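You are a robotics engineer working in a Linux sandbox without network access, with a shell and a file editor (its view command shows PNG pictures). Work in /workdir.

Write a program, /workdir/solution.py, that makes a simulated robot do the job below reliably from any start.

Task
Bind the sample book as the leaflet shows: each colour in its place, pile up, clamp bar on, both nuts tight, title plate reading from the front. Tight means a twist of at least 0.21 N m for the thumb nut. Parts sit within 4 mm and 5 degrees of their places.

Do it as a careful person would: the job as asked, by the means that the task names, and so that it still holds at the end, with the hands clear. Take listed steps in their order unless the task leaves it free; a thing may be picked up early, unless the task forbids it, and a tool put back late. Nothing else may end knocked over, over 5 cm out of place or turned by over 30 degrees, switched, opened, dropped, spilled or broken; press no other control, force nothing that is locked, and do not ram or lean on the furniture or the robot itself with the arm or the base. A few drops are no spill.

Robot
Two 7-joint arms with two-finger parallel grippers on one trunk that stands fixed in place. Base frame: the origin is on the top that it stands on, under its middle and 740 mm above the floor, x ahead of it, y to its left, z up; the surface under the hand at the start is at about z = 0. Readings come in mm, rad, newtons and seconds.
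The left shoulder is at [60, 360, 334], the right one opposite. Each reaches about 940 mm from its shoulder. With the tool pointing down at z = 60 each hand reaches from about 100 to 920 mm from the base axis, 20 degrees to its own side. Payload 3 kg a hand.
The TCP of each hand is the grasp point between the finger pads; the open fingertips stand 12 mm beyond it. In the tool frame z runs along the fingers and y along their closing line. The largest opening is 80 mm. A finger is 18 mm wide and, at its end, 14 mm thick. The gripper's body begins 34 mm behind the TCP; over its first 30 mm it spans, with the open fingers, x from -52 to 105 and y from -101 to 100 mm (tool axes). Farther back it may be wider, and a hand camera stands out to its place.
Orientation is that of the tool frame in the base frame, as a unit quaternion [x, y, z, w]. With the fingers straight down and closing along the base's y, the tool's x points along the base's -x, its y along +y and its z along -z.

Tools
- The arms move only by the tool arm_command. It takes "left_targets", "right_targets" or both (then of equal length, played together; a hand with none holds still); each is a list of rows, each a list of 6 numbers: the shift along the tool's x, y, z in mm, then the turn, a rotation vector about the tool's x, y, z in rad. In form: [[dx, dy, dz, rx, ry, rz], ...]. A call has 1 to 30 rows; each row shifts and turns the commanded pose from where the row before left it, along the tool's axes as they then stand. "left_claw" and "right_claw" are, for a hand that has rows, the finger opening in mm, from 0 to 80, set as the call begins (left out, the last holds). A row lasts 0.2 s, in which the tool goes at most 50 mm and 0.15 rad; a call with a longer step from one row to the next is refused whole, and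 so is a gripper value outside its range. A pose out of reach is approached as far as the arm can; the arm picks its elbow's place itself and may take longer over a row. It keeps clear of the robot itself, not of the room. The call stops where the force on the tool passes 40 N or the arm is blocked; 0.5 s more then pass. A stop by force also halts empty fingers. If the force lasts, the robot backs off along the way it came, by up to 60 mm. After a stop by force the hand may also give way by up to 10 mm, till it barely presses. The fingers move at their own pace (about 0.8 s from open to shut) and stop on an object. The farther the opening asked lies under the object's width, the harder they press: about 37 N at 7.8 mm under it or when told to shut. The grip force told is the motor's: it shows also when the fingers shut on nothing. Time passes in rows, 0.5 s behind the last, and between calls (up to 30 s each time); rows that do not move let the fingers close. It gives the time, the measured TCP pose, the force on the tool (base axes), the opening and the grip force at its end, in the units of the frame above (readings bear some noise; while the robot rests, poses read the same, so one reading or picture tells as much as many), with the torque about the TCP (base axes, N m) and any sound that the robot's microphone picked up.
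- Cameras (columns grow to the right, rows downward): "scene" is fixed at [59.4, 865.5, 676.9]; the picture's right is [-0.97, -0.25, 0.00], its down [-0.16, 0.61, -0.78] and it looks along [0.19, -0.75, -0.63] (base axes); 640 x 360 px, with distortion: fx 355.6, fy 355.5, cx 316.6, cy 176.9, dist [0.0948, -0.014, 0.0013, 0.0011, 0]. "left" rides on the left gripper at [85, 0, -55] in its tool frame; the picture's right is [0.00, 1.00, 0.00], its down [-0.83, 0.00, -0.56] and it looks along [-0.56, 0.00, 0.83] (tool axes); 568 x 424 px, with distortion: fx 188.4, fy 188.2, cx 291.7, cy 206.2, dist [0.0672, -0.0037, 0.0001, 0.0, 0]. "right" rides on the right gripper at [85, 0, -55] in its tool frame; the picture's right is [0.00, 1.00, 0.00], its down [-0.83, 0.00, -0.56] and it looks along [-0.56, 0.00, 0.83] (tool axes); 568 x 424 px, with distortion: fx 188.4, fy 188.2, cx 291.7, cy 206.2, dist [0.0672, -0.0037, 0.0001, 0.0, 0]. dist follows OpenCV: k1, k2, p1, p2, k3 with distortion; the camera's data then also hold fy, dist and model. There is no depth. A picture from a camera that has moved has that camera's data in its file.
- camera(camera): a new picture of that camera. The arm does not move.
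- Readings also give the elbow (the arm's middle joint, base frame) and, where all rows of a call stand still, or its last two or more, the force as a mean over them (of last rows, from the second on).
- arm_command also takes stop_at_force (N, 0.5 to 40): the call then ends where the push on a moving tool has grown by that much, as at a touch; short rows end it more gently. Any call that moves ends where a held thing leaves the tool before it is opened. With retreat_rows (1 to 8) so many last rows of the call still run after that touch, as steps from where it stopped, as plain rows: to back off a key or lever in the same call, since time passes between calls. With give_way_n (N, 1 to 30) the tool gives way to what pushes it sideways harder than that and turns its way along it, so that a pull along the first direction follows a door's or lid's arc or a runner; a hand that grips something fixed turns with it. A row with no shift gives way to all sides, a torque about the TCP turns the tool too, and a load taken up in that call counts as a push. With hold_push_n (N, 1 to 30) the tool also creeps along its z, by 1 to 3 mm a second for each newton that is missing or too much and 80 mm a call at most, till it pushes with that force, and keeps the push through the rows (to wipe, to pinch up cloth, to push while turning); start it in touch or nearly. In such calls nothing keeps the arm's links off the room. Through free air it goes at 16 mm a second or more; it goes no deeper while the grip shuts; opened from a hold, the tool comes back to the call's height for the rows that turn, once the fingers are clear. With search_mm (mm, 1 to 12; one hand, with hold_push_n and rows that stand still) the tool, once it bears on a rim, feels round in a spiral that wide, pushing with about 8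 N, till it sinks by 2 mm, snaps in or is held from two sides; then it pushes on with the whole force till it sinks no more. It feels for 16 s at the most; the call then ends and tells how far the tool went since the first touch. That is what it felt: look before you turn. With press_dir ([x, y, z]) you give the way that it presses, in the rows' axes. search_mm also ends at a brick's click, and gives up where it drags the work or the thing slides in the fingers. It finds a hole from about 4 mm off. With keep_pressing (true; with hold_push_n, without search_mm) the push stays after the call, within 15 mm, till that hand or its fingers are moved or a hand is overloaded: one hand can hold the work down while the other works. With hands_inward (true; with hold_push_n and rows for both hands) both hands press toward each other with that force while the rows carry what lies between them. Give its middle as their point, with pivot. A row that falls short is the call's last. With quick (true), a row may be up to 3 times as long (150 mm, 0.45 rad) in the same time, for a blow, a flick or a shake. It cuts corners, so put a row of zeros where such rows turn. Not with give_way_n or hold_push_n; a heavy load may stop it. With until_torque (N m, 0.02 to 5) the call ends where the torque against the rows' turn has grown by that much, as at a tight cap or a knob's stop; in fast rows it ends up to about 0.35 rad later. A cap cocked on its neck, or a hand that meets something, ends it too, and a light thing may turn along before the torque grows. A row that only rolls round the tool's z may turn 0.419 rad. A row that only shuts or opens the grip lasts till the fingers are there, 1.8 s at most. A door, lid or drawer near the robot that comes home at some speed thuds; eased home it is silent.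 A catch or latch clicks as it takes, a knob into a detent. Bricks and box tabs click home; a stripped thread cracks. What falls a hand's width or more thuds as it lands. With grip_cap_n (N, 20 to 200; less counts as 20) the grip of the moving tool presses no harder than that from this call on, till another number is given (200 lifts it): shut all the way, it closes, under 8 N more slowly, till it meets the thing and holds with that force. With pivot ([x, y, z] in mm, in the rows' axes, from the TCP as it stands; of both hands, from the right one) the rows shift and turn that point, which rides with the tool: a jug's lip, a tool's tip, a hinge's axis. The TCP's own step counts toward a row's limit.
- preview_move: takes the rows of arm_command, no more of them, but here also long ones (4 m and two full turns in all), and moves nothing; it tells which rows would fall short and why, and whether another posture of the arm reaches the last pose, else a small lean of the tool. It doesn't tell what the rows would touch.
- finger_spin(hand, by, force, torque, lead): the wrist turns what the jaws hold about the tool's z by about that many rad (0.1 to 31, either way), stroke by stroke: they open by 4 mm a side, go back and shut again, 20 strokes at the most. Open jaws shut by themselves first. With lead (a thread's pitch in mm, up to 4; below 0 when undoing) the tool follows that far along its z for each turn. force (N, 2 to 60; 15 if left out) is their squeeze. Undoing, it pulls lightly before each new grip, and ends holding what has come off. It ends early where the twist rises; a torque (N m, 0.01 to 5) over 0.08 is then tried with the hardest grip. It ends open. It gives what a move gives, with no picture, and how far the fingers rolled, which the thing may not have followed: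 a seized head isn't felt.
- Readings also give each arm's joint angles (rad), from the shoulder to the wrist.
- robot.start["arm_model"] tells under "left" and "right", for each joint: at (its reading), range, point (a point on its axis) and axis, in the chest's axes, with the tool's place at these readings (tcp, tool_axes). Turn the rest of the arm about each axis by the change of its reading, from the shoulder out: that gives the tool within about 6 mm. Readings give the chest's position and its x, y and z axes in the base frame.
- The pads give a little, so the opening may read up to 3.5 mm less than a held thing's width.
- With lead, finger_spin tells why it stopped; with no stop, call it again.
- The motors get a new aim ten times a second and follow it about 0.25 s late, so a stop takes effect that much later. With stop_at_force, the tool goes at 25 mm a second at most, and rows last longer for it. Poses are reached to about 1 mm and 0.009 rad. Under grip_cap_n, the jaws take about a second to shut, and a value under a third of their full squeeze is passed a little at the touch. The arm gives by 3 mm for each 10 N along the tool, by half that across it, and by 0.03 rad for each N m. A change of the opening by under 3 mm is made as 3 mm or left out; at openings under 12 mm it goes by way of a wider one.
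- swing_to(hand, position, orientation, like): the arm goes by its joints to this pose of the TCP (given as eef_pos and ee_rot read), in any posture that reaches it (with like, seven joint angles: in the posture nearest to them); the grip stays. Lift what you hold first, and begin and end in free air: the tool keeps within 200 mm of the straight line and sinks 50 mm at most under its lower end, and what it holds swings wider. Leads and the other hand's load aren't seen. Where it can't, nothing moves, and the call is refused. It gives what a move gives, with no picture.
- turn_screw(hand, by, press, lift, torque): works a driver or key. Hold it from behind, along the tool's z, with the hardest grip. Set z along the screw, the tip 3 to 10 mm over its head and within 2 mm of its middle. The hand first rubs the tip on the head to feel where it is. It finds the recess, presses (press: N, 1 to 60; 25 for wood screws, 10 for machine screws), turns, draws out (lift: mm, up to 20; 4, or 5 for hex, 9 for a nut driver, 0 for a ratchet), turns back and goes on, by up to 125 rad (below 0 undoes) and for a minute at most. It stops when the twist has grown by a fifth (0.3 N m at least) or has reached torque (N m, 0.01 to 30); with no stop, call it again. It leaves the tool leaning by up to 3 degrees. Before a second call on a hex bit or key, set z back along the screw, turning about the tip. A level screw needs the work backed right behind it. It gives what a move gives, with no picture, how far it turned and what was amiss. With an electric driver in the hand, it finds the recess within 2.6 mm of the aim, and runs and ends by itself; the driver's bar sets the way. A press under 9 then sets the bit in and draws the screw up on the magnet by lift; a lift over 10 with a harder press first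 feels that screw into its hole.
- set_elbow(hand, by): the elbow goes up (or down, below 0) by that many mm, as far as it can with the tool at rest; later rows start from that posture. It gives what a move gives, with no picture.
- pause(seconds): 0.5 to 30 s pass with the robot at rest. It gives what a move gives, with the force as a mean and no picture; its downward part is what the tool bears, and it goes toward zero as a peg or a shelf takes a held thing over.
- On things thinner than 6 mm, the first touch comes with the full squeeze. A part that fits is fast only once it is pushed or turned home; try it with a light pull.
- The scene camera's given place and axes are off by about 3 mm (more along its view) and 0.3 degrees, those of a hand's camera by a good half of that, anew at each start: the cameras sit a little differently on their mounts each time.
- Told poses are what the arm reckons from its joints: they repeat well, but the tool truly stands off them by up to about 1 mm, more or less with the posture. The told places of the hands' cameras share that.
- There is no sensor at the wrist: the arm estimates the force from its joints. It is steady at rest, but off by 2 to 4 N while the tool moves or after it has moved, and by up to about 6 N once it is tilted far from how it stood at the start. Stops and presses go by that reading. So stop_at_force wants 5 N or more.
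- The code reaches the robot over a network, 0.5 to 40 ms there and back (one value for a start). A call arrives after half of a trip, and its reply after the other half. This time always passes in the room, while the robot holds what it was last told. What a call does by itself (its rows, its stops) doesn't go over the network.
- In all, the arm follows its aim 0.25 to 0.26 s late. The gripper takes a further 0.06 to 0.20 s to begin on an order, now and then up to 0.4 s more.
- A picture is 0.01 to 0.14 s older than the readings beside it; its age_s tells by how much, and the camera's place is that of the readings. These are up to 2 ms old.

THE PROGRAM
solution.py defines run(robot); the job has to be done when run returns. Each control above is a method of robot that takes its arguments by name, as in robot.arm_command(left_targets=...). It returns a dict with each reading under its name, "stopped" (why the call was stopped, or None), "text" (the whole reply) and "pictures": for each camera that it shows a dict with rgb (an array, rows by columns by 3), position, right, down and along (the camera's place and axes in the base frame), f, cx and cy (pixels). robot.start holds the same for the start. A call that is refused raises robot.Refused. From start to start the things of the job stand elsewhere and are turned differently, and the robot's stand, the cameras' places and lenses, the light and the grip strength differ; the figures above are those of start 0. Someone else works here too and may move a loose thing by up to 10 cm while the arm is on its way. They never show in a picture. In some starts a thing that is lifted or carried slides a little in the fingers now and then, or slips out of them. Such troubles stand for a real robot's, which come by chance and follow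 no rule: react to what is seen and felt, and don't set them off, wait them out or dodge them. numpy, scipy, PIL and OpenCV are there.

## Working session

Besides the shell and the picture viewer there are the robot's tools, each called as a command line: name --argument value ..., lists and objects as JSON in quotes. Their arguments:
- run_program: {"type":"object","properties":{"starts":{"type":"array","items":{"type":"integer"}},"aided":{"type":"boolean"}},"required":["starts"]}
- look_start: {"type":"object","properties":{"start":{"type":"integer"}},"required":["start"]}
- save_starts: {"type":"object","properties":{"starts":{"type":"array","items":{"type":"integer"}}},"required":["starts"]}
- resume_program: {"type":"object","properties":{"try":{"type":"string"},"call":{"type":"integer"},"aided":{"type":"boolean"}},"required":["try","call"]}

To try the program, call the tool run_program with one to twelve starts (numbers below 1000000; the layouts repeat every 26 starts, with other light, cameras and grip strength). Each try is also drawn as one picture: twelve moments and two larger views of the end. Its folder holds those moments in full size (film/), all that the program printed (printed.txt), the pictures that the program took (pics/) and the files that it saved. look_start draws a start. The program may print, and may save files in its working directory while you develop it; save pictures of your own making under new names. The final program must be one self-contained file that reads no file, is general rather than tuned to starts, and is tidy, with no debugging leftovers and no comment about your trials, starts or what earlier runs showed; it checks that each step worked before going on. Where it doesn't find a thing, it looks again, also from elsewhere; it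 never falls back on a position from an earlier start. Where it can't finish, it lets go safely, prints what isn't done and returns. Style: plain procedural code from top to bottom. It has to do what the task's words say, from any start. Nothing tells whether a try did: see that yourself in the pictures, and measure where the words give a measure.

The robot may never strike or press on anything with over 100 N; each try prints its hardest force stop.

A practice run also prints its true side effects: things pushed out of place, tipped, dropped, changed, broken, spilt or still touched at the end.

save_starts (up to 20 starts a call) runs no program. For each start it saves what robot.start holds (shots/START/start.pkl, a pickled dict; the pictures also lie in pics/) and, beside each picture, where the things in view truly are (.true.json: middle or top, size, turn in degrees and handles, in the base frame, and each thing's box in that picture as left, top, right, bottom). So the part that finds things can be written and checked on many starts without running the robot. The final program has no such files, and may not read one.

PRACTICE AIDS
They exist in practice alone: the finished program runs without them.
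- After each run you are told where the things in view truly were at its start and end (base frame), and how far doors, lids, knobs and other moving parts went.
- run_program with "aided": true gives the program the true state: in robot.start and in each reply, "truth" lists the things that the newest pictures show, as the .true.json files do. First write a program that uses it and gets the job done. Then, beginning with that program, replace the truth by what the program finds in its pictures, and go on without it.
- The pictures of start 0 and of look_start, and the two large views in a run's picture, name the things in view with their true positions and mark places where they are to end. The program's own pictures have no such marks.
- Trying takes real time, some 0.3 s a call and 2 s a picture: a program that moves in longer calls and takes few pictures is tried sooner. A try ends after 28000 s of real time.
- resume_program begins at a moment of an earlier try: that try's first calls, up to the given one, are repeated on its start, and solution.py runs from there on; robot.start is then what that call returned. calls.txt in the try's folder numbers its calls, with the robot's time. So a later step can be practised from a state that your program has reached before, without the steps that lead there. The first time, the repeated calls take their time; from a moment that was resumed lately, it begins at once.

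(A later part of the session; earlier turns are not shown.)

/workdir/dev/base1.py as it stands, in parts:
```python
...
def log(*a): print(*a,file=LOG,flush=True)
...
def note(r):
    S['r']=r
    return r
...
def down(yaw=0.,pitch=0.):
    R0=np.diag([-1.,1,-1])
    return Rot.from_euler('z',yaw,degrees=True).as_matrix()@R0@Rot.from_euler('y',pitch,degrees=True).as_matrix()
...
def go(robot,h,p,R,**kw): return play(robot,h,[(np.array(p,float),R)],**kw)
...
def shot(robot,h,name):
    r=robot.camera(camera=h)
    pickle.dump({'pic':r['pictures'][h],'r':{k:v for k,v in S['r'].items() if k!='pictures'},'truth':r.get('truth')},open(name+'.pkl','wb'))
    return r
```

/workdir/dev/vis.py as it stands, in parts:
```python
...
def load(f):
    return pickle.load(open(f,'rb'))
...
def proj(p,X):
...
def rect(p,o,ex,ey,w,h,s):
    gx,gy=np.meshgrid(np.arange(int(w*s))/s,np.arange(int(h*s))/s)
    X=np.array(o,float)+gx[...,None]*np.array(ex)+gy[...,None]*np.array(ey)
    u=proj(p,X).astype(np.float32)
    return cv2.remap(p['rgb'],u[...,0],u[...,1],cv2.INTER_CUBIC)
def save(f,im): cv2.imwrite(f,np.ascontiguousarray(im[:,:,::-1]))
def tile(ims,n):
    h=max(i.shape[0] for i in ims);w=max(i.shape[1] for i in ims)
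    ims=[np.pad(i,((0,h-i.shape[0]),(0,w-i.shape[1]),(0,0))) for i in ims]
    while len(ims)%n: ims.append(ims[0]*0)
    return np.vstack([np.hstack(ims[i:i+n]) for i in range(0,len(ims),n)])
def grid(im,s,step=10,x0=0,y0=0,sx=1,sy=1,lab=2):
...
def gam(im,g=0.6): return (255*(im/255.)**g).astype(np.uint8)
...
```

run_program --starts '[44,45,46,47,48,49,50,51]' --aided true

```text
start 44: the program ran to its end; ended at 69 s after 46 calls; force stops 0; side effects: none; picture: runs/009_start44/film.png
truly, at the start (base frame, mm): grey swatch middle [428.0, 24.0, 5.0], turned -79.0 degrees; brown swatch middle [399.0, 345.0, 5.0], turned -85.0 degrees; red swatch middle [441.0, 435.0, 5.0], turned -97.0 degrees; blue swatch middle [418.0, -66.0, 5.0], turned -92.0 degrees; beige swatch middle [420.0, -281.0, 5.0], turned 66.0 degrees; orange swatch middle [490.0, 535.0, 5.0], turned -88.0 degrees; green swatch middle [123.0, -161.0, 5.0], turned 127.0 degrees; purple swatch middle [157.0, 486.0, 5.0], turned 177.0 degrees; yellow swatch middle [143.0, -24.0, 5.0], turned -165.0 degrees; clamp bar middle [347.0, 633.0, 5.0], turned -11.0 degrees; title plate middle [270.0, -330.0, 7.0], turned -28.0 degrees; thumb nut middle [350.0, 529.0, 8.0], turned -46.0 degrees; leaflet middle [629.0, 185.0, 133.0], turned -90.0 degrees
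truly, at the end (base frame, mm): grey swatch middle [428.0, 24.0, 5.0], turned -79.0 degrees; brown swatch middle [399.0, 345.0, 5.0], turned -85.0 degrees; red swatch middle [441.0, 435.0, 5.0], turned -97.0 degrees; blue swatch middle [418.0, -66.0, 5.0], turned -92.0 degrees; beige swatch middle [420.0, -281.0, 5.0], turned 66.0 degrees; orange swatch middle [490.0, 535.0, 5.0], turned -88.0 degrees; green swatch middle [123.0, -161.0, 5.0], turned 127.0 degrees; purple swatch middle [157.0, 486.0, 5.0], turned 177.0 degrees; yellow swatch middle [143.0, -24.0, 5.0], turned -165.0 degrees; clamp bar middle [347.0, 633.0, 5.0], turned -11.0 degrees; thumb nut middle [350.0, 529.0, 8.0], turned -46.0 degrees; thumb nut middle [370.0, -134.0, 8.0], turned 92.0 degrees

start 45: the program ran to its end; ended at 71 s after 46 calls; force stops 0; side effects: none; picture: runs/009_start45/film.png
truly, at the start (base frame, mm): grey swatch middle [367.0, -286.0, 5.0], turned -89.0 degrees; brown swatch middle [371.0, 54.0, 5.0], turned -91.0 degrees; red swatch middle [315.0, 144.0, 5.0], turned 94.0 degrees; blue swatch middle [460.0, -363.0, 5.0], turned -94.0 degrees; beige swatch middle [486.0, -462.0, 5.0], turned 85.0 degrees; orange swatch middle [571.0, 218.0, 5.0], turned -8.0 degrees; green swatch middle [241.0, -379.0, 5.0], turned -91.0 degrees; purple swatch middle [157.0, -125.0, 5.0], turned -26.0 degrees; black swatch middle [137.0, 16.0, 5.0], turned 124.0 degrees; yellow swatch middle [347.0, -494.0, 5.0], turned 28.0 degrees; clamp bar middle [335.0, 391.0, 5.0], turned -178.0 degrees; title plate middle [224.0, -539.0, 7.0], turned 32.0 degrees; thumb nut middle [247.0, -454.0, 8.0], turned 66.0 degrees; leaflet middle [624.0, -105.0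, 133.0], turned -90.0 degrees; sample board middle [340.0, -115.0, 39.0], turned -90.0 degrees
truly, at the end (base frame, mm): grey swatch middle [367.0, -286.0, 5.0], turned -89.0 degrees; brown swatch middle [371.0, 54.0, 5.0], turned -91.0 degrees; red swatch middle [315.0, 144.0, 5.0], turned 94.0 degrees; blue swatch middle [460.0, -363.0, 5.0], turned -94.0 degrees; beige swatch middle [486.0, -462.0, 5.0], turned 85.0 degrees; orange swatch middle [571.0, 218.0, 5.0], turned -8.0 degrees; green swatch middle [241.0, -379.0, 5.0], turned -91.0 degrees; purple swatch middle [157.0, -125.0, 5.0], turned -26.0 degrees; black swatch middle [137.0, 16.0, 5.0], turned 124.0 degrees; yellow swatch middle [347.0, -494.0, 5.0], turned 28.0 degrees; clamp bar middle [335.0, 391.0, 5.0], turned -178.0 degrees; title plate middle [224.0, -539.0, 7.0], turned 32.0 degrees; thumb nut middle [247.0, -454.0, 8.0], turned 66.0 degrees; pink tin middle [310.0, 698.0, 9.0], turned -90.0 degrees; kit box inner wall middle [240.0, 802.0, 2.0], turned to -0.0 degrees (shut 90.0, open 0.0); blue packet middle [130.0, 698.0, 9.0], turned -88.0 degrees
truly, parts that move: kit box inner wall turns from 90 (shut) to 0 (open) degrees: -0 at the start, -0 to -0 on the way, -0 at the end

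start 46: the program ran to its end; ended at 71 s after 46 calls; force stops 0; side effects: none; picture: runs/009_start46/film.png
truly, at the start (base frame, mm): grey swatch middle [430.0, -169.0, 5.0], turned -85.0 degrees; brown swatch middle [382.0, 148.0, 5.0], turned -86.0 degrees; red swatch middle [518.0, 251.0, 5.0], turned -83.0 degrees; blue swatch middle [477.0, -278.0, 5.0], turned -91.0 degrees; beige swatch middle [559.0, -413.0, 5.0], turned 135.0 degrees; orange swatch middle [392.0, 340.0, 5.0], turned -83.0 degrees; green swatch middle [142.0, -193.0, 5.0], turned 120.0 degrees; purple swatch middle [90.0, 222.0, 5.0], turned -168.0 degrees; black swatch middle [209.0, 235.0, 5.0], turned 20.0 degrees; yellow swatch middle [150.0, 45.0, 5.0], turned -109.0 degrees; clamp bar middle [381.0, 476.0, 5.0], turned 66.0 degrees; title plate middle [356.0, -322.0, 7.0], turned 104.0 degrees; thumb nut middle [291.0, 383.0, 8.0], turned -175.0 degrees; thumb nut middle [426.0, -403.0, 8.0], turned -120.0 degrees; leaflet middle [629.0, -15.0, 133.0], turned -90.0 degrees; sample board middle [340.0, -15.0, 39.0], turned -90.0 degrees
truly, at the end (base frame, mm): grey swatch middle [430.0, -169.0, 5.0], turned -85.0 degrees; brown swatch middle [382.0, 148.0, 5.0], turned -86.0 degrees; red swatch middle [518.0, 251.0, 5.0], turned -83.0 degrees; blue swatch middle [477.0, -278.0, 5.0], turned -91.0 degrees; beige swatch middle [559.0, -413.0, 5.0], turned 135.0 degrees; orange swatch middle [392.0, 340.0, 5.0], turned -83.0 degrees; green swatch middle [142.0, -193.0, 5.0], turned 120.0 degrees; purple swatch middle [90.0, 222.0, 5.0], turned -168.0 degrees; black swatch middle [209.0, 235.0, 5.0], turned 20.0 degrees; yellow swatch middle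 [150.0, 45.0, 5.0], turned -109.0 degrees; clamp bar middle [381.0, 476.0, 5.0], turned 66.0 degrees; title plate middle [356.0, -322.0, 7.0], turned 104.0 degrees; thumb nut middle [291.0, 383.0, 8.0], turned -175.0 degrees; thumb nut middle [426.0, -403.0, 8.0], turned -120.0 degrees; pink tin middle [310.0, 798.0, 9.0], turned -90.0 degrees

start 47: the program ran to its end; ended at 66 s after 46 calls; force stops 0; side effects: none; picture: runs/009_start47/film.png
truly, at the start (base frame, mm): grey swatch middle [386.0, -10.0, 5.0], turned -61.0 degrees; brown swatch middle [385.0, 347.0, 5.0], turned -96.0 degrees; red swatch middle [438.0, 440.0, 5.0], turned -90.0 degrees; blue swatch middle [635.0, -148.0, 5.0], turned -124.0 degrees; beige swatch middle [450.0, -294.0, 5.0], turned 107.0 degrees; orange swatch middle [455.0, 545.0, 5.0], turned -59.0 degrees; green swatch middle [220.0, -171.0, 5.0], turned -163.0 degrees; purple swatch middle [230.0, 385.0, 5.0], turned -163.0 degrees; black swatch middle [324.0, 528.0, 5.0], turned -60.0 degrees; yellow swatch middle [172.0, 29.0, 5.0], turned -23.0 degrees; clamp bar middle [397.0, 723.0, 5.0], turned -97.0 degrees; title plate middle [375.0, -201.0, 7.0], turned -6.0 degrees; thumb nut middle [224.0, 523.0, 8.0], turned 87.0 degrees; thumb nut middle [316.0, -119.0, 8.0], turned -141.0 degrees; leaflet middle [629.0, 185.0, 133.0], turned -90.0 degrees; sample board middle [340.0, 185.0, 39.0], turned -90.0 degrees
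truly, at the end (base frame, mm): grey swatch middle [386.0, -10.0, 5.0], turned -61.0 degrees; brown swatch middle [385.0, 347.0, 5.0], turned -96.0 degrees; red swatch middle [438.0, 440.0, 5.0], turned -90.0 degrees; blue swatch middle [635.0, -148.0, 5.0], turned -124.0 degrees; beige swatch middle [450.0, -294.0, 5.0], turned 107.0 degrees; orange swatch middle [455.0, 545.0, 5.0], turned -59.0 degrees; green swatch middle [220.0, -171.0, 5.0], turned -163.0 degrees; purple swatch middle [230.0, 385.0, 5.0], turned -163.0 degrees; black swatch middle [324.0, 528.0, 5.0], turned -60.0 degrees; yellow swatch middle [172.0, 29.0, 5.0], turned -23.0 degrees; clamp bar middle [397.0, 723.0, 5.0], turned -97.0 degrees; title plate middle [375.0, -201.0, 7.0], turned -6.0 degrees; thumb nut middle [224.0, 523.0, 8.0], turned 87.0 degrees; thumb nut middle [316.0, -119.0, 8.0], turned -141.0 degrees

start 48: the program ran to its end; ended at 70 s after 46 calls; force stops 0; side effects: none; picture: runs/009_start48/film.png
truly, at the start (base frame, mm): grey swatch middle [371.0, -64.0, 5.0], turned -90.0 degrees; brown swatch middle [427.0, 247.0, 5.0], turned -87.0 degrees; red swatch middle [420.0, 353.0, 5.0], turned 69.0 degrees; blue swatch middle [378.0, -138.0, 5.0], turned -89.0 degrees; beige swatch middle [343.0, -359.0, 5.0], turned -109.0 degrees; orange swatch middle [484.0, 530.0, 5.0], turned 173.0 degrees; green swatch middle [210.0, -242.0, 5.0], turned 62.0 degrees; black swatch middle [151.0, 176.0, 5.0], turned -79.0 degrees; yellow swatch middle [106.0, 57.0, 5.0], turned -155.0 degrees; title plate middle [467.0, -384.0, 7.0], turned -60.0 degrees; thumb nut middle [248.0, 335.0, 8.0], turned -169.0 degrees; thumb nut middle [272.0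, -124.0, 8.0], turned -176.0 degrees; leaflet middle [625.0, 69.0, 133.0], turned -90.0 degrees; sample board middle [340.0, 85.0, 39.0], turned -90.0 degrees
truly, at the end (base frame, mm): grey swatch middle [371.0, -64.0, 5.0], turned -90.0 degrees; brown swatch middle [427.0, 247.0, 5.0], turned -87.0 degrees; red swatch middle [420.0, 353.0, 5.0], turned 69.0 degrees; blue swatch middle [378.0, -138.0, 5.0], turned -89.0 degrees; beige swatch middle [343.0, -359.0, 5.0], turned -109.0 degrees; orange swatch middle [484.0, 530.0, 5.0], turned 173.0 degrees; green swatch middle [210.0, -242.0, 5.0], turned 62.0 degrees; purple swatch middle [350.0, 605.0, 5.0], turned -131.0 degrees; black swatch middle [151.0, 176.0, 5.0], turned -79.0 degrees; yellow swatch middle [106.0, 57.0, 5.0], turned -155.0 degrees; clamp bar middle [336.0, 487.0, 5.0], turned 2.0 degrees; title plate middle [467.0, -384.0, 7.0], turned -60.0 degrees; thumb nut middle [248.0, 335.0, 8.0], turned -169.0 degrees; thumb nut middle [272.0, -124.0, 8.0], turned -176.0 degrees

start 49: the program ran to its end; ended at 71 s after 46 calls; force stops 0; side effects: none; picture: runs/009_start49/film.png
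truly, at the start (base frame, mm): grey swatch middle [412.0, -81.0, 5.0], turned -102.0 degrees; brown swatch middle [375.0, 249.0, 5.0], turned 101.0 degrees; red swatch middle [401.0, 357.0, 5.0], turned -78.0 degrees; blue swatch middle [546.0, -197.0, 5.0], turned -83.0 degrees; beige swatch middle [455.0, -426.0, 5.0], turned 57.0 degrees; orange swatch middle [644.0, 451.0, 5.0], turned -131.0 degrees; green swatch middle [213.0, -297.0, 5.0], turned 117.0 degrees; purple swatch middle [159.0, 449.0, 5.0], turned 10.0 degrees; black swatch middle [89.0, 138.0, 5.0], turned -160.0 degrees; yellow swatch middle [116.0, -48.0, 5.0], turned 101.0 degrees; clamp bar middle [370.0, 584.0, 5.0], turned -64.0 degrees; title plate middle [362.0, -334.0, 7.0], turned 5.0 degrees; thumb nut middle [284.0, 402.0, 8.0], turned -124.0 degrees; thumb nut middle [379.0, -250.0, 8.0], turned -126.0 degrees; leaflet middle [625.0, 76.0, 133.0], turned -90.0 degrees
truly, at the end (base frame, mm): grey swatch middle [412.0, -81.0, 5.0], turned -102.0 degrees; brown swatch middle [375.0, 249.0, 5.0], turned 101.0 degrees; red swatch middle [401.0, 357.0, 5.0], turned -78.0 degrees; blue swatch middle [546.0, -197.0, 5.0], turned -83.0 degrees; beige swatch middle [455.0, -426.0, 5.0], turned 57.0 degrees; orange swatch middle [644.0, 451.0, 5.0], turned -131.0 degrees; green swatch middle [213.0, -297.0, 5.0], turned 117.0 degrees; black swatch middle [89.0, 138.0, 5.0], turned -160.0 degrees; yellow swatch middle [116.0, -48.0, 5.0], turned 101.0 degrees; clamp bar middle [370.0, 584.0, 5.0], turned -64.0 degrees; title plate middle [362.0, -334.0, 7.0], turned 5.0 degrees; thumb nut middle [284.0, 402.0, 8.0], turned -124.0 degrees; thumb nut middle [379.0, -250.0, 8.0], turned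 -126.0 degrees; pink tin middle [310.0, 898.0, 9.0], turned -90.0 degrees; green packet middle [220.0, 898.0, 9.0], turned -93.0 degrees

start 50: the program ran to its end; ended at 70 s after 46 calls; force stops 0; side effects: none; picture: runs/009_start50/film.png
truly, at the start (base frame, mm): grey swatch middle [430.0, -67.0, 5.0], turned -91.0 degrees; brown swatch middle [433.0, 229.0, 5.0], turned -92.0 degrees; red swatch middle [536.0, 362.0, 5.0], turned 88.0 degrees; blue swatch middle [444.0, -174.0, 5.0], turned -102.0 degrees; beige swatch middle [595.0, -332.0, 5.0], turned -4.0 degrees; orange swatch middle [406.0, 449.0, 5.0], turned -98.0 degrees; purple swatch middle [193.0, 329.0, 5.0], turned -103.0 degrees; black swatch middle [303.0, 247.0, 5.0], turned -5.0 degrees; yellow swatch middle [164.0, -32.0, 5.0], turned 82.0 degrees; clamp bar middle [242.0, 539.0, 5.0], turned -20.0 degrees; title plate middle [254.0, -373.0, 7.0], turned -32.0 degrees; thumb nut middle [303.0, 415.0, 8.0], turned 148.0 degrees; thumb nut middle [390.0, -283.0, 8.0], turned -156.0 degrees; leaflet middle [629.0, 85.0, 133.0], turned -90.0 degrees; sample board middle [340.0, 85.0, 39.0], turned -90.0 degrees
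truly, at the end (base frame, mm): grey swatch middle [430.0, -67.0, 5.0], turned -91.0 degrees; brown swatch middle [433.0, 229.0, 5.0], turned -92.0 degrees; red swatch middle [536.0, 362.0, 5.0], turned 88.0 degrees; blue swatch middle [444.0, -174.0, 5.0], turned -102.0 degrees; beige swatch middle [595.0, -332.0, 5.0], turned -4.0 degrees; orange swatch middle [406.0, 449.0, 5.0], turned -98.0 degrees; purple swatch middle [193.0, 329.0, 5.0], turned -103.0 degrees; black swatch middle [303.0, 247.0, 5.0], turned -5.0 degrees; clamp bar middle [242.0, 539.0, 5.0], turned -20.0 degrees; title plate middle [254.0, -373.0, 7.0], turned -32.0 degrees; thumb nut middle [303.0, 415.0, 8.0], turned 148.0 degrees; thumb nut middle [390.0, -283.0, 8.0], turned -156.0 degrees; pink tin middle [310.0, 898.0, 9.0], turned -90.0 degrees; green packet middle [220.0, 898.0, 9.0], turned -93.0 degrees
truly, parts that move: kit box inner wall turns from 90 (shut) to 0 (open) degrees: -0 at the start, -0 to -0 on the way, -0 at the end

start 51: the program ran to its end; ended at 71 s after 46 calls; force stops 0; side effects: none; picture: runs/009_start51/film.png
truly, at the start (base frame, mm): grey swatch middle [413.0, 27.0, 5.0], turned -80.0 degrees; brown swatch middle [400.0, 407.0, 5.0], turned -87.0 degrees; red swatch middle [618.0, 482.0, 5.0], turned -71.0 degrees; blue swatch middle [463.0, -129.0, 5.0], turned 81.0 degrees; beige swatch middle [561.0, -245.0, 5.0], turned 79.0 degrees; orange swatch middle [440.0, 601.0, 5.0], turned 98.0 degrees; green swatch middle [155.0, -86.0, 5.0], turned -67.0 degrees; purple swatch middle [148.0, 479.0, 5.0], turned 16.0 degrees; black swatch middle [194.0, 353.0, 5.0], turned -78.0 degrees; yellow swatch middle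 [103.0, 94.0, 5.0], turned 137.0 degrees; clamp bar middle [451.0, 708.0, 5.0], turned -165.0 degrees; title plate middle [290.0, -208.0, 7.0], turned -58.0 degrees; thumb nut middle [287.0, 585.0, 8.0], turned 150.0 degrees; thumb nut middle [338.0, -77.0, 8.0], turned 70.0 degrees; leaflet middle [629.0, 185.0, 133.0], turned -90.0 degrees
truly, at the end (base frame, mm): grey swatch middle [413.0, 27.0, 5.0], turned -80.0 degrees; brown swatch middle [400.0, 407.0, 5.0], turned -87.0 degrees; red swatch middle [618.0, 482.0, 5.0], turned -71.0 degrees; blue swatch middle [463.0, -129.0, 5.0], turned 81.0 degrees; beige swatch middle [561.0, -245.0, 5.0], turned 79.0 degrees; orange swatch middle [440.0, 601.0, 5.0], turned 98.0 degrees; green swatch middle [155.0, -86.0, 5.0], turned -67.0 degrees; purple swatch middle [148.0, 479.0, 5.0], turned 16.0 degrees; black swatch middle [194.0, 353.0, 5.0], turned -78.0 degrees; yellow swatch middle [103.0, 94.0, 5.0], turned 137.0 degrees; clamp bar middle [451.0, 708.0, 5.0], turned -165.0 degrees; thumb nut middle [338.0, -77.0, 8.0], turned 70.0 degrees
```

```bash
cd /workdir
cd dev; python3 - <<'E'
from vis import *
import glob
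ims=[]
for s in range(26,52):
    D=glob.glob(f'../runs/*_start{s}')[0]+'/'
    T=json.load(open(D+'truth.json'))
    L=T['leaflet']['centre']
    p=load(D+'leafb_left.pkl')['pic']
    a=np.radians(63.2);ey=-np.array([np.cos(a),0,np.sin(a)])
    o=np.array([L[0]-96.5,L[1]-70,0])-ey*100
    im=rect(p,o,[0,-1,0],ey,140,100,1.9)
    ims.append(gam(im,.8))
    if len(T)<16: print(s,len(T),[k for k in T])
save('a.png',tile(ims,7))
E
```

```text
(no output)
```

View /workdir/dev/a.png

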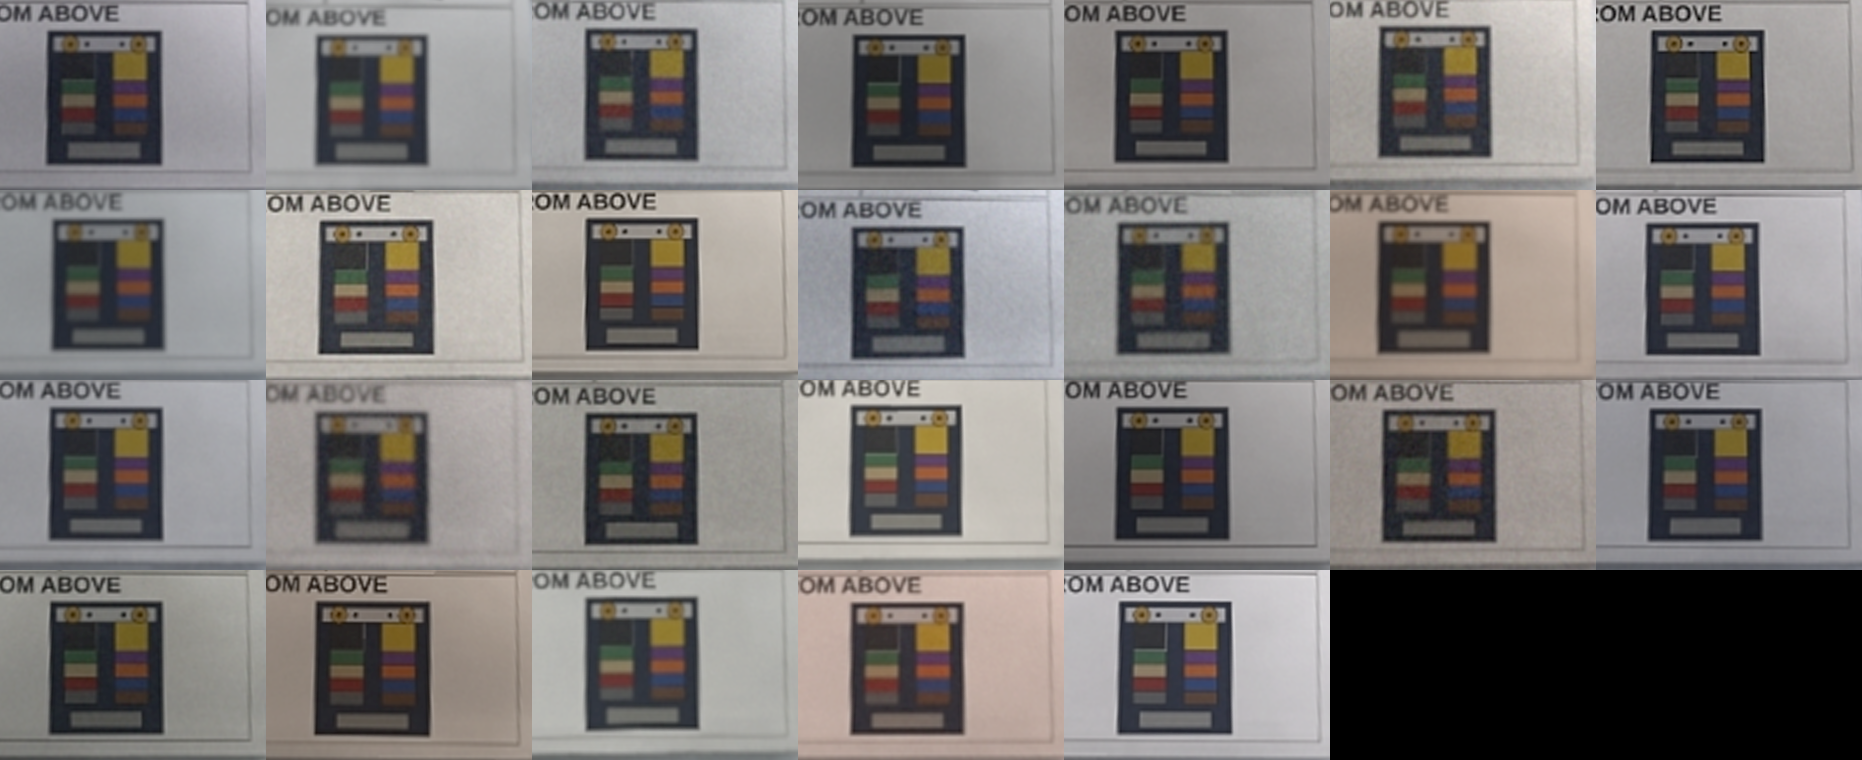

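```bash
cd /workdir
cd dev; cat >> vis.py <<'E'
import glob
def rundir(s): return sorted(glob.glob(f'/workdir/runs/00[789]_start{s}'))[0]+'/'
def truth(s): return json.load(open(rundir(s)+'truth.json'))
E
python3 - <<'E'
from vis import *
import collections
st=collections.defaultdict(list)
def vis_ok(u):
    x=np.abs(u[...,0]-291);y=u[...,1]
    return (u[...,0]>3)&(u[...,0]<564)&(y>3)&(y<355)&~((y>248)&(x>65)&(x<120+(y-248)*1.2))
def col(p,pts):
    u=proj(p,pts)
    if not vis_ok(u).all(): return None
    u=np.round(u).astype(int); return p['rgb'][u[:,1],u[:,0]].astype(float)
for s in range(26,52):
    T=truth(s)
    for f in glob.glob(rundir(s)+'[sc]_*.pkl'):
        p=load(f)['pic']
        for k,t in T.items():
            n=t['name'];c=np.array(t['centre'][:2]);a=np.radians(t['yaw'])
            if not any(w in n for w in ['swatch','nut','bar','plate','board']): continue
            if np.linalg.norm(c-p['position'][:2])>330 or c[0]>480 or c[0]<150: continue
            R=np.array([[np.cos(a),-np.sin(a)],[np.sin(a),np.cos(a)]]);w,l,h=t['size']
            def P(xs,ys,z): 
                g=np.array([(x,y) for x in xs for y in ys])@R.T+c; return np.c_[g,np.full(len(g),z)]
            ring=col(p,np.vstack([P([-w/2-14,w/2+14],np.linspace(-l/2,l/2,8),0),P(np.linspace(-w/2,w/2,8),[-l/2-14,l/2+14],0)]))
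            if ring is None: continue
            ring=ring[np.argsort(ring.sum(1))[12:28]];tab=np.median(ring,0)
            if 'swatch' in n:
                st[n.split()[0]].append(np.median(col(p,P(np.linspace(-20,20,9),np.linspace(-l/2+8,l/2-34,6),9)),0)/tab)
                st['head'].append(np.median(col(p,P([-2,0,2],[l/2-8,l/2-12,l/2-16],8)),0)/tab)
            elif 'nut' in n: st['nut'].append(np.median(col(p,P([-7,7],[-7,0,7],15)),0)/tab)
            elif 'bar' in n: st['bar'].append(np.median(col(p,P([-72,-43,-15,0,15,43,72],[-4,0,4],10)),0)/tab)
            elif 'plate' in n:
                v=col(p,P(np.linspace(-52,52,30),np.linspace(-9,9,7),13));v=v[np.argsort(v.sum(1))]
                st['plate'].append(np.median(v[-50:],0)/tab);st['text'].append(np.median(v[:50],0)/tab)
            else: st['board'].append(np.median(col(p,P(np.linspace(-80,80,5),np.linspace(-60,60,5),8)),0)/tab)
            st['table'].append(tab/255)
np.set_printoptions(precision=2,suppress=True,linewidth=200)
pickle.dump(dict(st),open('cols.pkl','wb'))
for k,v in st.items():
    v=np.array(v);s=v.sum(1)+.15
    f=np.c_[np.log(v.mean(1)),(v[:,0]-v[:,1])/s,((v[:,0]+v[:,1])/2-v[:,2])/s]
    print(k.ljust(7),len(v),np.median(v,0),'feat',np.median(f,0),'lo',np.percentile(f,1,0),'hi',np.percentile(f,99,0))
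ims=[]
for s in [26,28,37,41]:
    T=truth(s);b=T['sample board']['centre']
    for n in ['s_left2','s_right2']:
        p=load(rundir(s)+n+'.pkl')['pic']
        im=rect(p,[900,900,0],[0,-1,0],[-1,0,0],1800,1000,.5)
        ims.append(grid(im,.5,100,900,900,-1,-1,1))
save('a.png',tile([ims[0],ims[1],ims[4],ims[5]],2))
E
```

```text
Traceback (most recent call last):
  File "<stdin>", line 16, in <module>
KeyError: 'yaw'
```

View /workdir/dev/a.png

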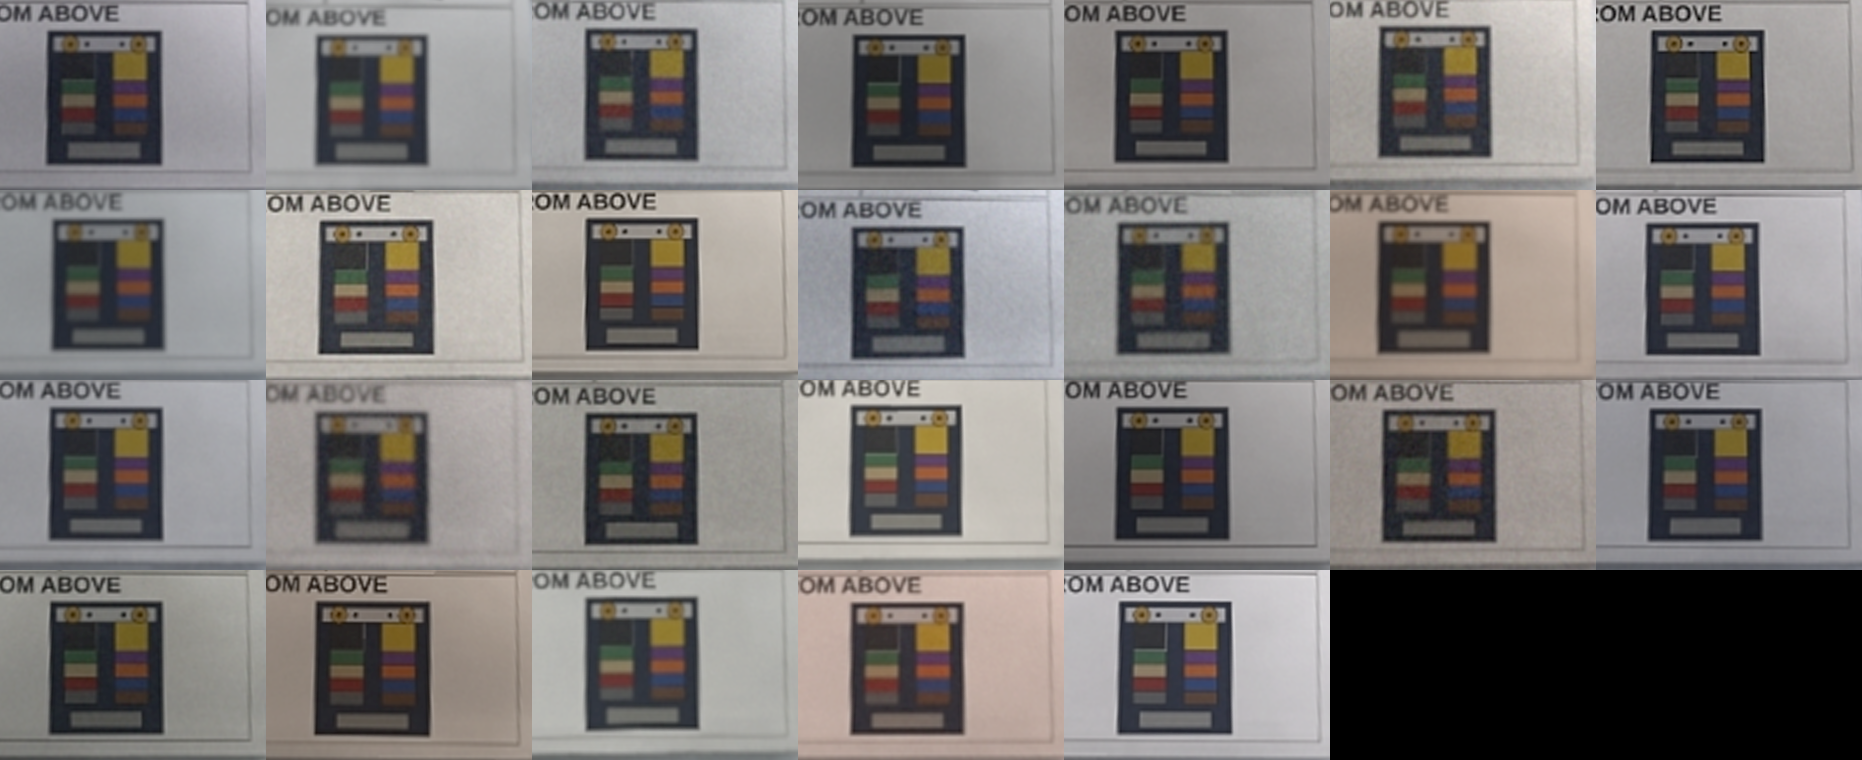

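```bash
cd /workdir/dev; cat >> vis.py <<'E'
def truth(s): return {k:t for k,t in json.load(open(rundir(s)+'truth.json')).items() if any(w in k for w in ['swatch','nut','bar','plate','board','leaflet'])}
E
cat > cols.py <<'E'
from vis import *
import collections
st=collections.defaultdict(list)
def vis_ok(u):
    x=np.abs(u[...,0]-291);y=u[...,1]
    return (u[...,0]>3)&(u[...,0]<564)&(y>3)&(y<355)&~((y>248)&(x>65)&(x<120+(y-248)*1.2))
def col(p,pts):
    u=proj(p,pts)
    if not vis_ok(u).all(): return None
    u=np.round(u).astype(int); return p['rgb'][u[:,1],u[:,0]].astype(float)
for s in range(26,52):
    T=truth(s)
    if len(T)<16: print(s,list(T))
    for f in glob.glob(rundir(s)+'[sc]_*.pkl'):
        p=load(f)['pic']
        for k,t in T.items():
            n=t['name'];c=np.array(t['centre'][:2]);a=np.radians(t['yaw'])
            if n=='leaflet': continue
            if np.linalg.norm(c-p['position'][:2])>330 or c[0]>480 or c[0]<150: continue
            R=np.array([[np.cos(a),-np.sin(a)],[np.sin(a),np.cos(a)]]);w,l,h=t['size']
            def P(xs,ys,z): 
                g=np.array([(x,y) for x in xs for y in ys])@R.T+c; return np.c_[g,np.full(len(g),z)]
            ring=col(p,np.vstack([P([-w/2-14,w/2+14],np.linspace(-l/2,l/2,8),0),P(np.linspace(-w/2,w/2,8),[-l/2-14,l/2+14],0)]))
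            if ring is None: continue
            ring=ring[np.argsort(ring.sum(1))[12:28]];tab=np.median(ring,0)
            if 'swatch' in n:
                st[n.split()[0]].append(np.median(col(p,P(np.linspace(-20,20,9),np.linspace(-l/2+8,l/2-34,6),9)),0)/tab)
                st['head'].append(np.median(col(p,P([-2,0,2],[l/2-8,l/2-12,l/2-16],8)),0)/tab)
            elif 'nut' in n: st['nut'].append(np.median(col(p,P([-7,7],[-7,0,7],15)),0)/tab)
            elif 'bar' in n: st['bar'].append(np.median(col(p,P([-72,-43,-15,0,15,43,72],[-4,0,4],10)),0)/tab)
            elif 'plate' in n:
                v=col(p,P(np.linspace(-52,52,30),np.linspace(-9,9,7),13));v=v[np.argsort(v.sum(1))]
                st['plate'].append(np.median(v[-50:],0)/tab);st['text'].append(np.median(v[:50],0)/tab)
            else: st['board'].append(np.median(col(p,P(np.linspace(-80,80,5),np.linspace(-60,60,5),8)),0)/tab)
            st['table'].append(tab/255)
np.set_printoptions(precision=2,suppress=True,linewidth=200)
pickle.dump(dict(st),open('cols.pkl','wb'))
for k,v in st.items():
    v=np.array(v);s=v.sum(1)+.15
    f=np.c_[np.log(v.mean(1)),(v[:,0]-v[:,1])/s,((v[:,0]+v[:,1])/2-v[:,2])/s]
    print(k.ljust(7),len(v),np.median(v,0),'feat',np.median(f,0),'lo',np.percentile(f,1,0),'hi',np.percentile(f,99,0))
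ims=[]
for s in [26,37]:
    for n in ['s_left2','s_right2']:
        p=load(rundir(s)+n+'.pkl')['pic']
        im=rect(p,[900,900,0],[0,-1,0],[-1,0,0],1800,1000,.45)
        ims.append(grid(im,.45,100,900,900,-1,-1,1))
save('a.png',tile(ims,2))
E
python3 cols.py
```

```text
red     76 [0.69 0.25 0.23] feat [-0.95  0.33  0.18] lo [-1.04  0.32  0.17] hi [-0.85  0.36  0.2 ]
head    723 [0.28 0.28 0.28] feat [-1.27  0.   -0.01] lo [-1.45 -0.01 -0.02] hi [-1.15  0.02  0.02]
table   1167 [0.6  0.61 0.62] feat [-0.49 -0.   -0.01] lo [-0.83 -0.02 -0.04] hi [-0.18  0.03  0.03]
orange  41 [0.92 0.47 0.2 ] feat [-0.64  0.26  0.28] lo [-0.7   0.25  0.27] hi [-0.58  0.27  0.3 ]
black   66 [0.21 0.21 0.22] feat [-1.55  0.   -0.01] lo [-1.78 -0.01 -0.02] hi [-1.43  0.01  0.  ]
bar     67 [1.15 1.12 1.11] feat [0.12 0.01 0.  ] lo [-0.25 -0.01 -0.01] hi [0.49 0.01 0.03]
nut     192 [0.85 0.64 0.23] feat [-0.55  0.11  0.27] lo [-1.02 -0.01  0.04] hi [0.4  0.12 0.3 ]
board   103 [0.35 0.39 0.47] feat [-0.91 -0.02 -0.07] lo [-1.11 -0.04 -0.1 ] hi [-0.7  -0.01 -0.05]
grey    134 [0.51 0.5  0.51] feat [-0.68  0.   -0.  ] lo [-0.78 -0.   -0.01] hi [-0.6   0.01  0.  ]
blue    87 [0.26 0.37 0.63] feat [-0.87 -0.08 -0.23] lo [-0.99 -0.09 -0.25] hi [-0.79 -0.07 -0.22]
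plate   82 [1.3  1.26 1.19] feat [0.22 0.01 0.02] lo [ 0.13 -0.01 -0.  ] hi [0.38 0.02 0.03]
text    82 [0.53 0.55 0.59] feat [-0.59 -0.01 -0.02] lo [-0.89 -0.02 -0.04] hi [-0.15  0.    0.  ]
yellow  66 [0.92 0.76 0.21] feat [-0.46  0.08  0.31] lo [-0.54  0.08  0.3 ] hi [-0.4   0.1   0.32]
brown   127 [0.51 0.36 0.25] feat [-0.99  0.12  0.14] lo [-1.07  0.11  0.13] hi [-0.9   0.13  0.16]
green   53 [0.32 0.5  0.36] feat [-0.93 -0.14  0.04] lo [-1.06 -0.15  0.03] hi [-0.85 -0.13  0.05]
purple  48 [0.46 0.29 0.56] feat [-0.83  0.11 -0.12] lo [-1.03  0.1  -0.13] hi [-0.74  0.12 -0.12]
beige   25 [0.92 0.8  0.58] feat [-0.26  0.05  0.11] lo [-0.34  0.05  0.1 ] hi [-0.21  0.06  0.12]
```

View /workdir/dev/a.png

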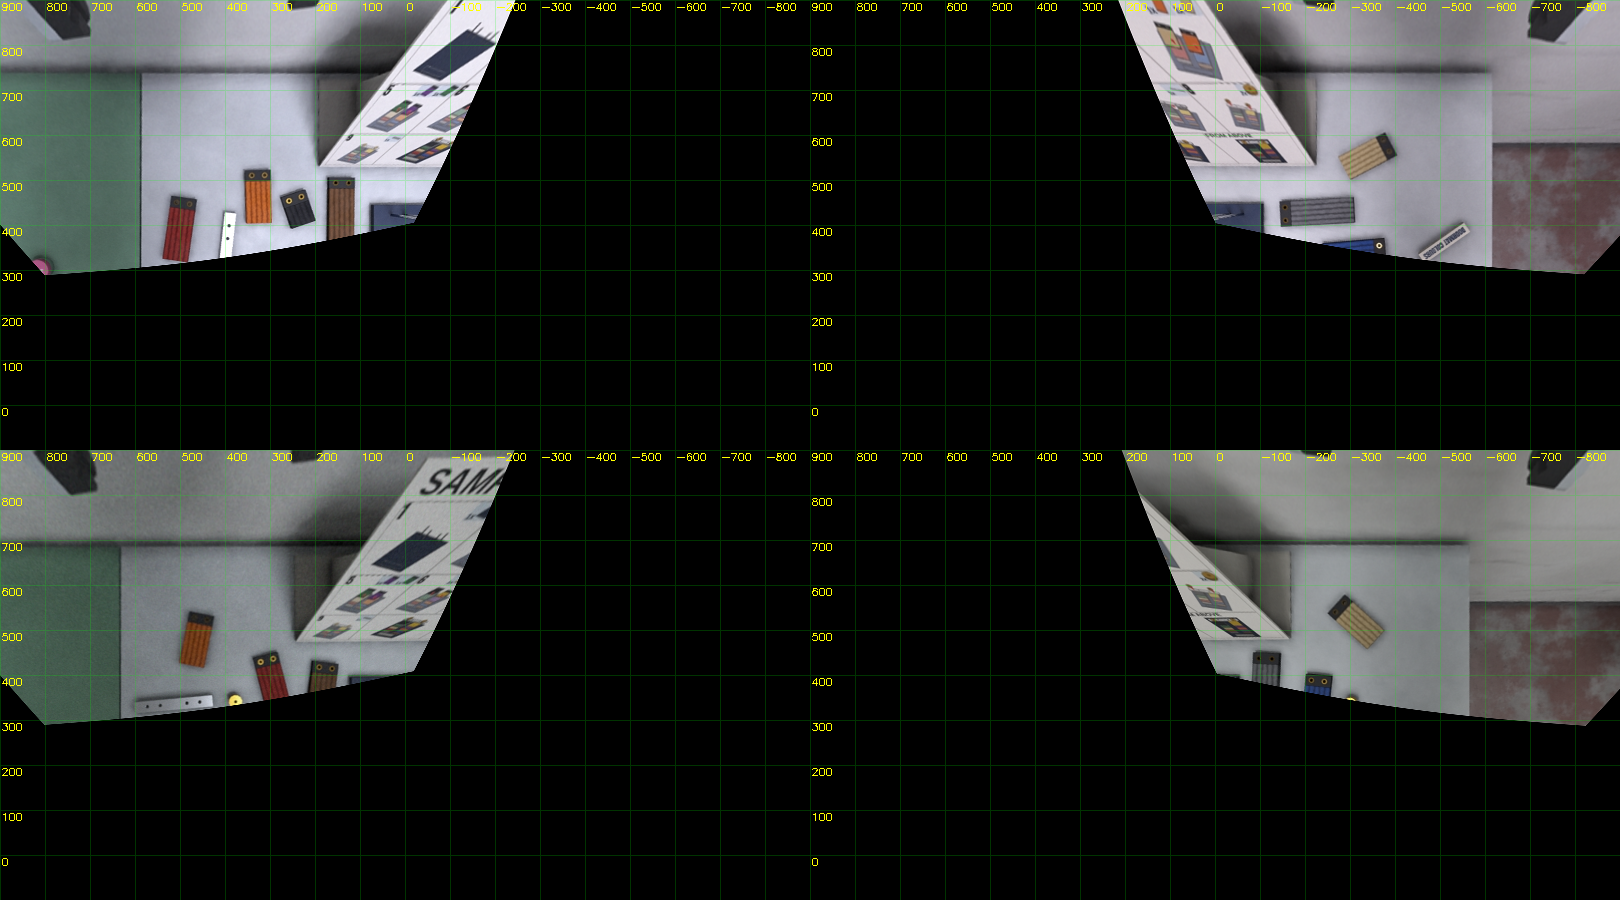

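```bash
cd /workdir
cat dev/base1.py > solution.py; cat >> solution.py <<'E'
def campose(cpos,yaw,pitch):
    R=down(yaw,pitch)
    return np.array(cpos,float)-R@np.array([85,0,-55.]),R
def run(robot):
    note(robot.start)
    h='left'
    go(robot,'right',[600,-240,350],down())
    go(robot,'right',[420,-150,300],down())
    go(robot,h,[450,250,330],down(-60))
    go(robot,h,*campose([400,130,340],-90,-45))
    shot(robot,h,'hand0')
    go(robot,'right',[420,-150,300],down(90))
    shot(robot,h,'hand1')
    go(robot,'right',[420,-150,300],down(90),right_claw=56)
    go(robot,h,*campose([420,30,310],-90,-45))
    shot(robot,h,'hand2')
    go(robot,'right',[420,-150,300],down(0),right_claw=0)
    shot(robot,h,'hand3')
    go(robot,'right',[420,-400,300],down(0),right_claw=80)
    go(robot,h,[450,250,250],down(-90))
    for i,(c,yaw,pt) in enumerate([([505,430,110],-90,0),([505,430,50],-90,-35),([505,430,110],-90,0),([337,480,110],-90,0),([337,480,50],-90,-35),([337,480,110],-90,0),([420,440,110],-40,0),([462,350,90],-19,0),([500,335,90],-19,15),([380,380,90],-19,0),([380,380,130],-19,0),([300,230,130],-90,0),([260,215,55],-90,-30),([260,215,130],-90,0),([254,85,110],-90,20),([254,85,140],-90,20),([390,160,150],-60,0),([430,190,130],-90,0),([430,215,80],-90,-35),([430,215,150],-90,0)]):
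        go(robot,h,*campose(c,yaw,pt))
        shot(robot,h,'g%d'%i)
    go(robot,'right',*campose([333,-404,100],12,10))
    shot(robot,'right','plate')
E
```

```text
(no output)
```

run_program --starts '[32]'

```text
start 32: the program ran to its end; ended at 52 s after 56 calls; force stops 2, the hardest at 52 N; side effects: none; picture: runs/010_start32/film.png
truly, at the start (base frame, mm): grey swatch middle [431.0, -79.0, 5.0], turned -86.0 degrees; brown swatch middle [397.0, 240.0, 5.0], turned -92.0 degrees; red swatch middle [450.0, 367.0, 5.0], turned -109.0 degrees; blue swatch middle [387.0, -176.0, 5.0], turned -105.0 degrees; beige swatch middle [610.0, -245.0, 5.0], turned -71.0 degrees; orange swatch middle [623.0, 476.0, 5.0], turned -105.0 degrees; green swatch middle [86.0, -183.0, 5.0], turned -86.0 degrees; purple swatch middle [135.0, 234.0, 5.0], turned -176.0 degrees; black swatch middle [130.0, 33.0, 5.0], turned 5.0 degrees; yellow swatch middle [237.0, -90.0, 5.0], turned -15.0 degrees; clamp bar middle [341.0, 514.0, 5.0], turned -1.0 degrees; title plate middle [353.0, -404.0, 7.0], turned -78.0 degrees; thumb nut middle [337.0, 415.0, 8.0], turned 148.0 degrees; thumb nut middle [361.0, -279.0, 8.0], turned 18.0 degrees; leaflet middle [629.0, 85.0, 133.0], turned -90.0 degrees; sample board middle [340.0, 85.0, 39.0], turned -90.0 degrees
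truly, at the end (base frame, mm): grey swatch middle [431.0, -79.0, 5.0], turned -86.0 degrees; brown swatch middle [329.0, 292.0, 5.0], turned -98.0 degrees; blue swatch middle [387.0, -176.0, 5.0], turned -105.0 degrees; beige swatch middle [610.0, -245.0, 5.0], turned -71.0 degrees; orange swatch middle [623.0, 476.0, 5.0], turned -105.0 degrees; green swatch middle [86.0, -183.0, 5.0], turned -86.0 degrees; purple swatch middle [135.0, 234.0, 5.0], turned -176.0 degrees; black swatch middle [130.0, 33.0, 5.0], turned 5.0 degrees; yellow swatch middle [237.0, -90.0, 5.0], turned -15.0 degrees; clamp bar middle [341.0, 514.0, 5.0], turned -1.0 degrees; title plate middle [353.0, -404.0, 7.0], turned -78.0 degrees; thumb nut middle [337.0, 415.0, 8.0], turned 148.0 degrees; thumb nut middle [361.0, -279.0, 8.0], turned 18.0 degrees; sample board middle [340.0, 85.0, 39.0], turned -90.0 degrees; leaflet middle [644.0, 68.0, 133.0], turned -93.0 degrees
```

```bash
cd /workdir/dev; grep -v "stop None" ../runs/010_start32/log.txt; python3 - <<'E'
from vis import *
D='../runs/010_start32/'
P=lambda n:load(D+n+'.pkl')['pic']
def sv(n,x0,w,z0,h,s,lab=5):
    return grid(gam(rect(P(n),[420+x0,-150,300+z0],[1,0,0],[0,0,-1],w,h,s),.8),s,10,x0,z0,1,-1,lab)
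a=sv('hand0',-150,300,250,290,1.5);b=sv('hand1',-150,300,250,290,1.5);c=sv('hand2',-110,220,110,130,3.4,2);d=sv('hand3',-130,200,110,130,3.4,2)
save('a.png',tile([tile([a,c],1),tile([b,d],1)],2))
save('b.png',tile([gam(P(n)['rgb'],.8) for n in ['g1','g4','g12','g18','g8','plate']],3))
E
```

```text
go right [ 420. -150.  300.] err [-6.9 -2.4 -1.1] [ 0.022 -0.028  0.47 ] stop stopped in row 11 (left hand): the force on the tool passed its limit at 52 N (the readings are from after the stop) (hand on the other arm); the commanded pose is now the measured one q [0.353, -0.405, 0.171, 2.583, 0.099, 0.925, -0.017] F [1.1, -3.1, -0.6] gap 0.0 clk 14.7
go left [564.2 312.9  14.9] err [-1.8  0.2  0.5] [-0.006 -0.023 -0.007] stop stopped in row 2 (left hand): the force on the tool passed its limit at 40 N (the readings are from after the stop); the commanded pose is now the measured one q [0.759, 0.696, -0.613, 2.143, 0.538, 0.728, -0.581] F [1.3, -0.9, 1.2] gap 72.9 clk 32.5
```

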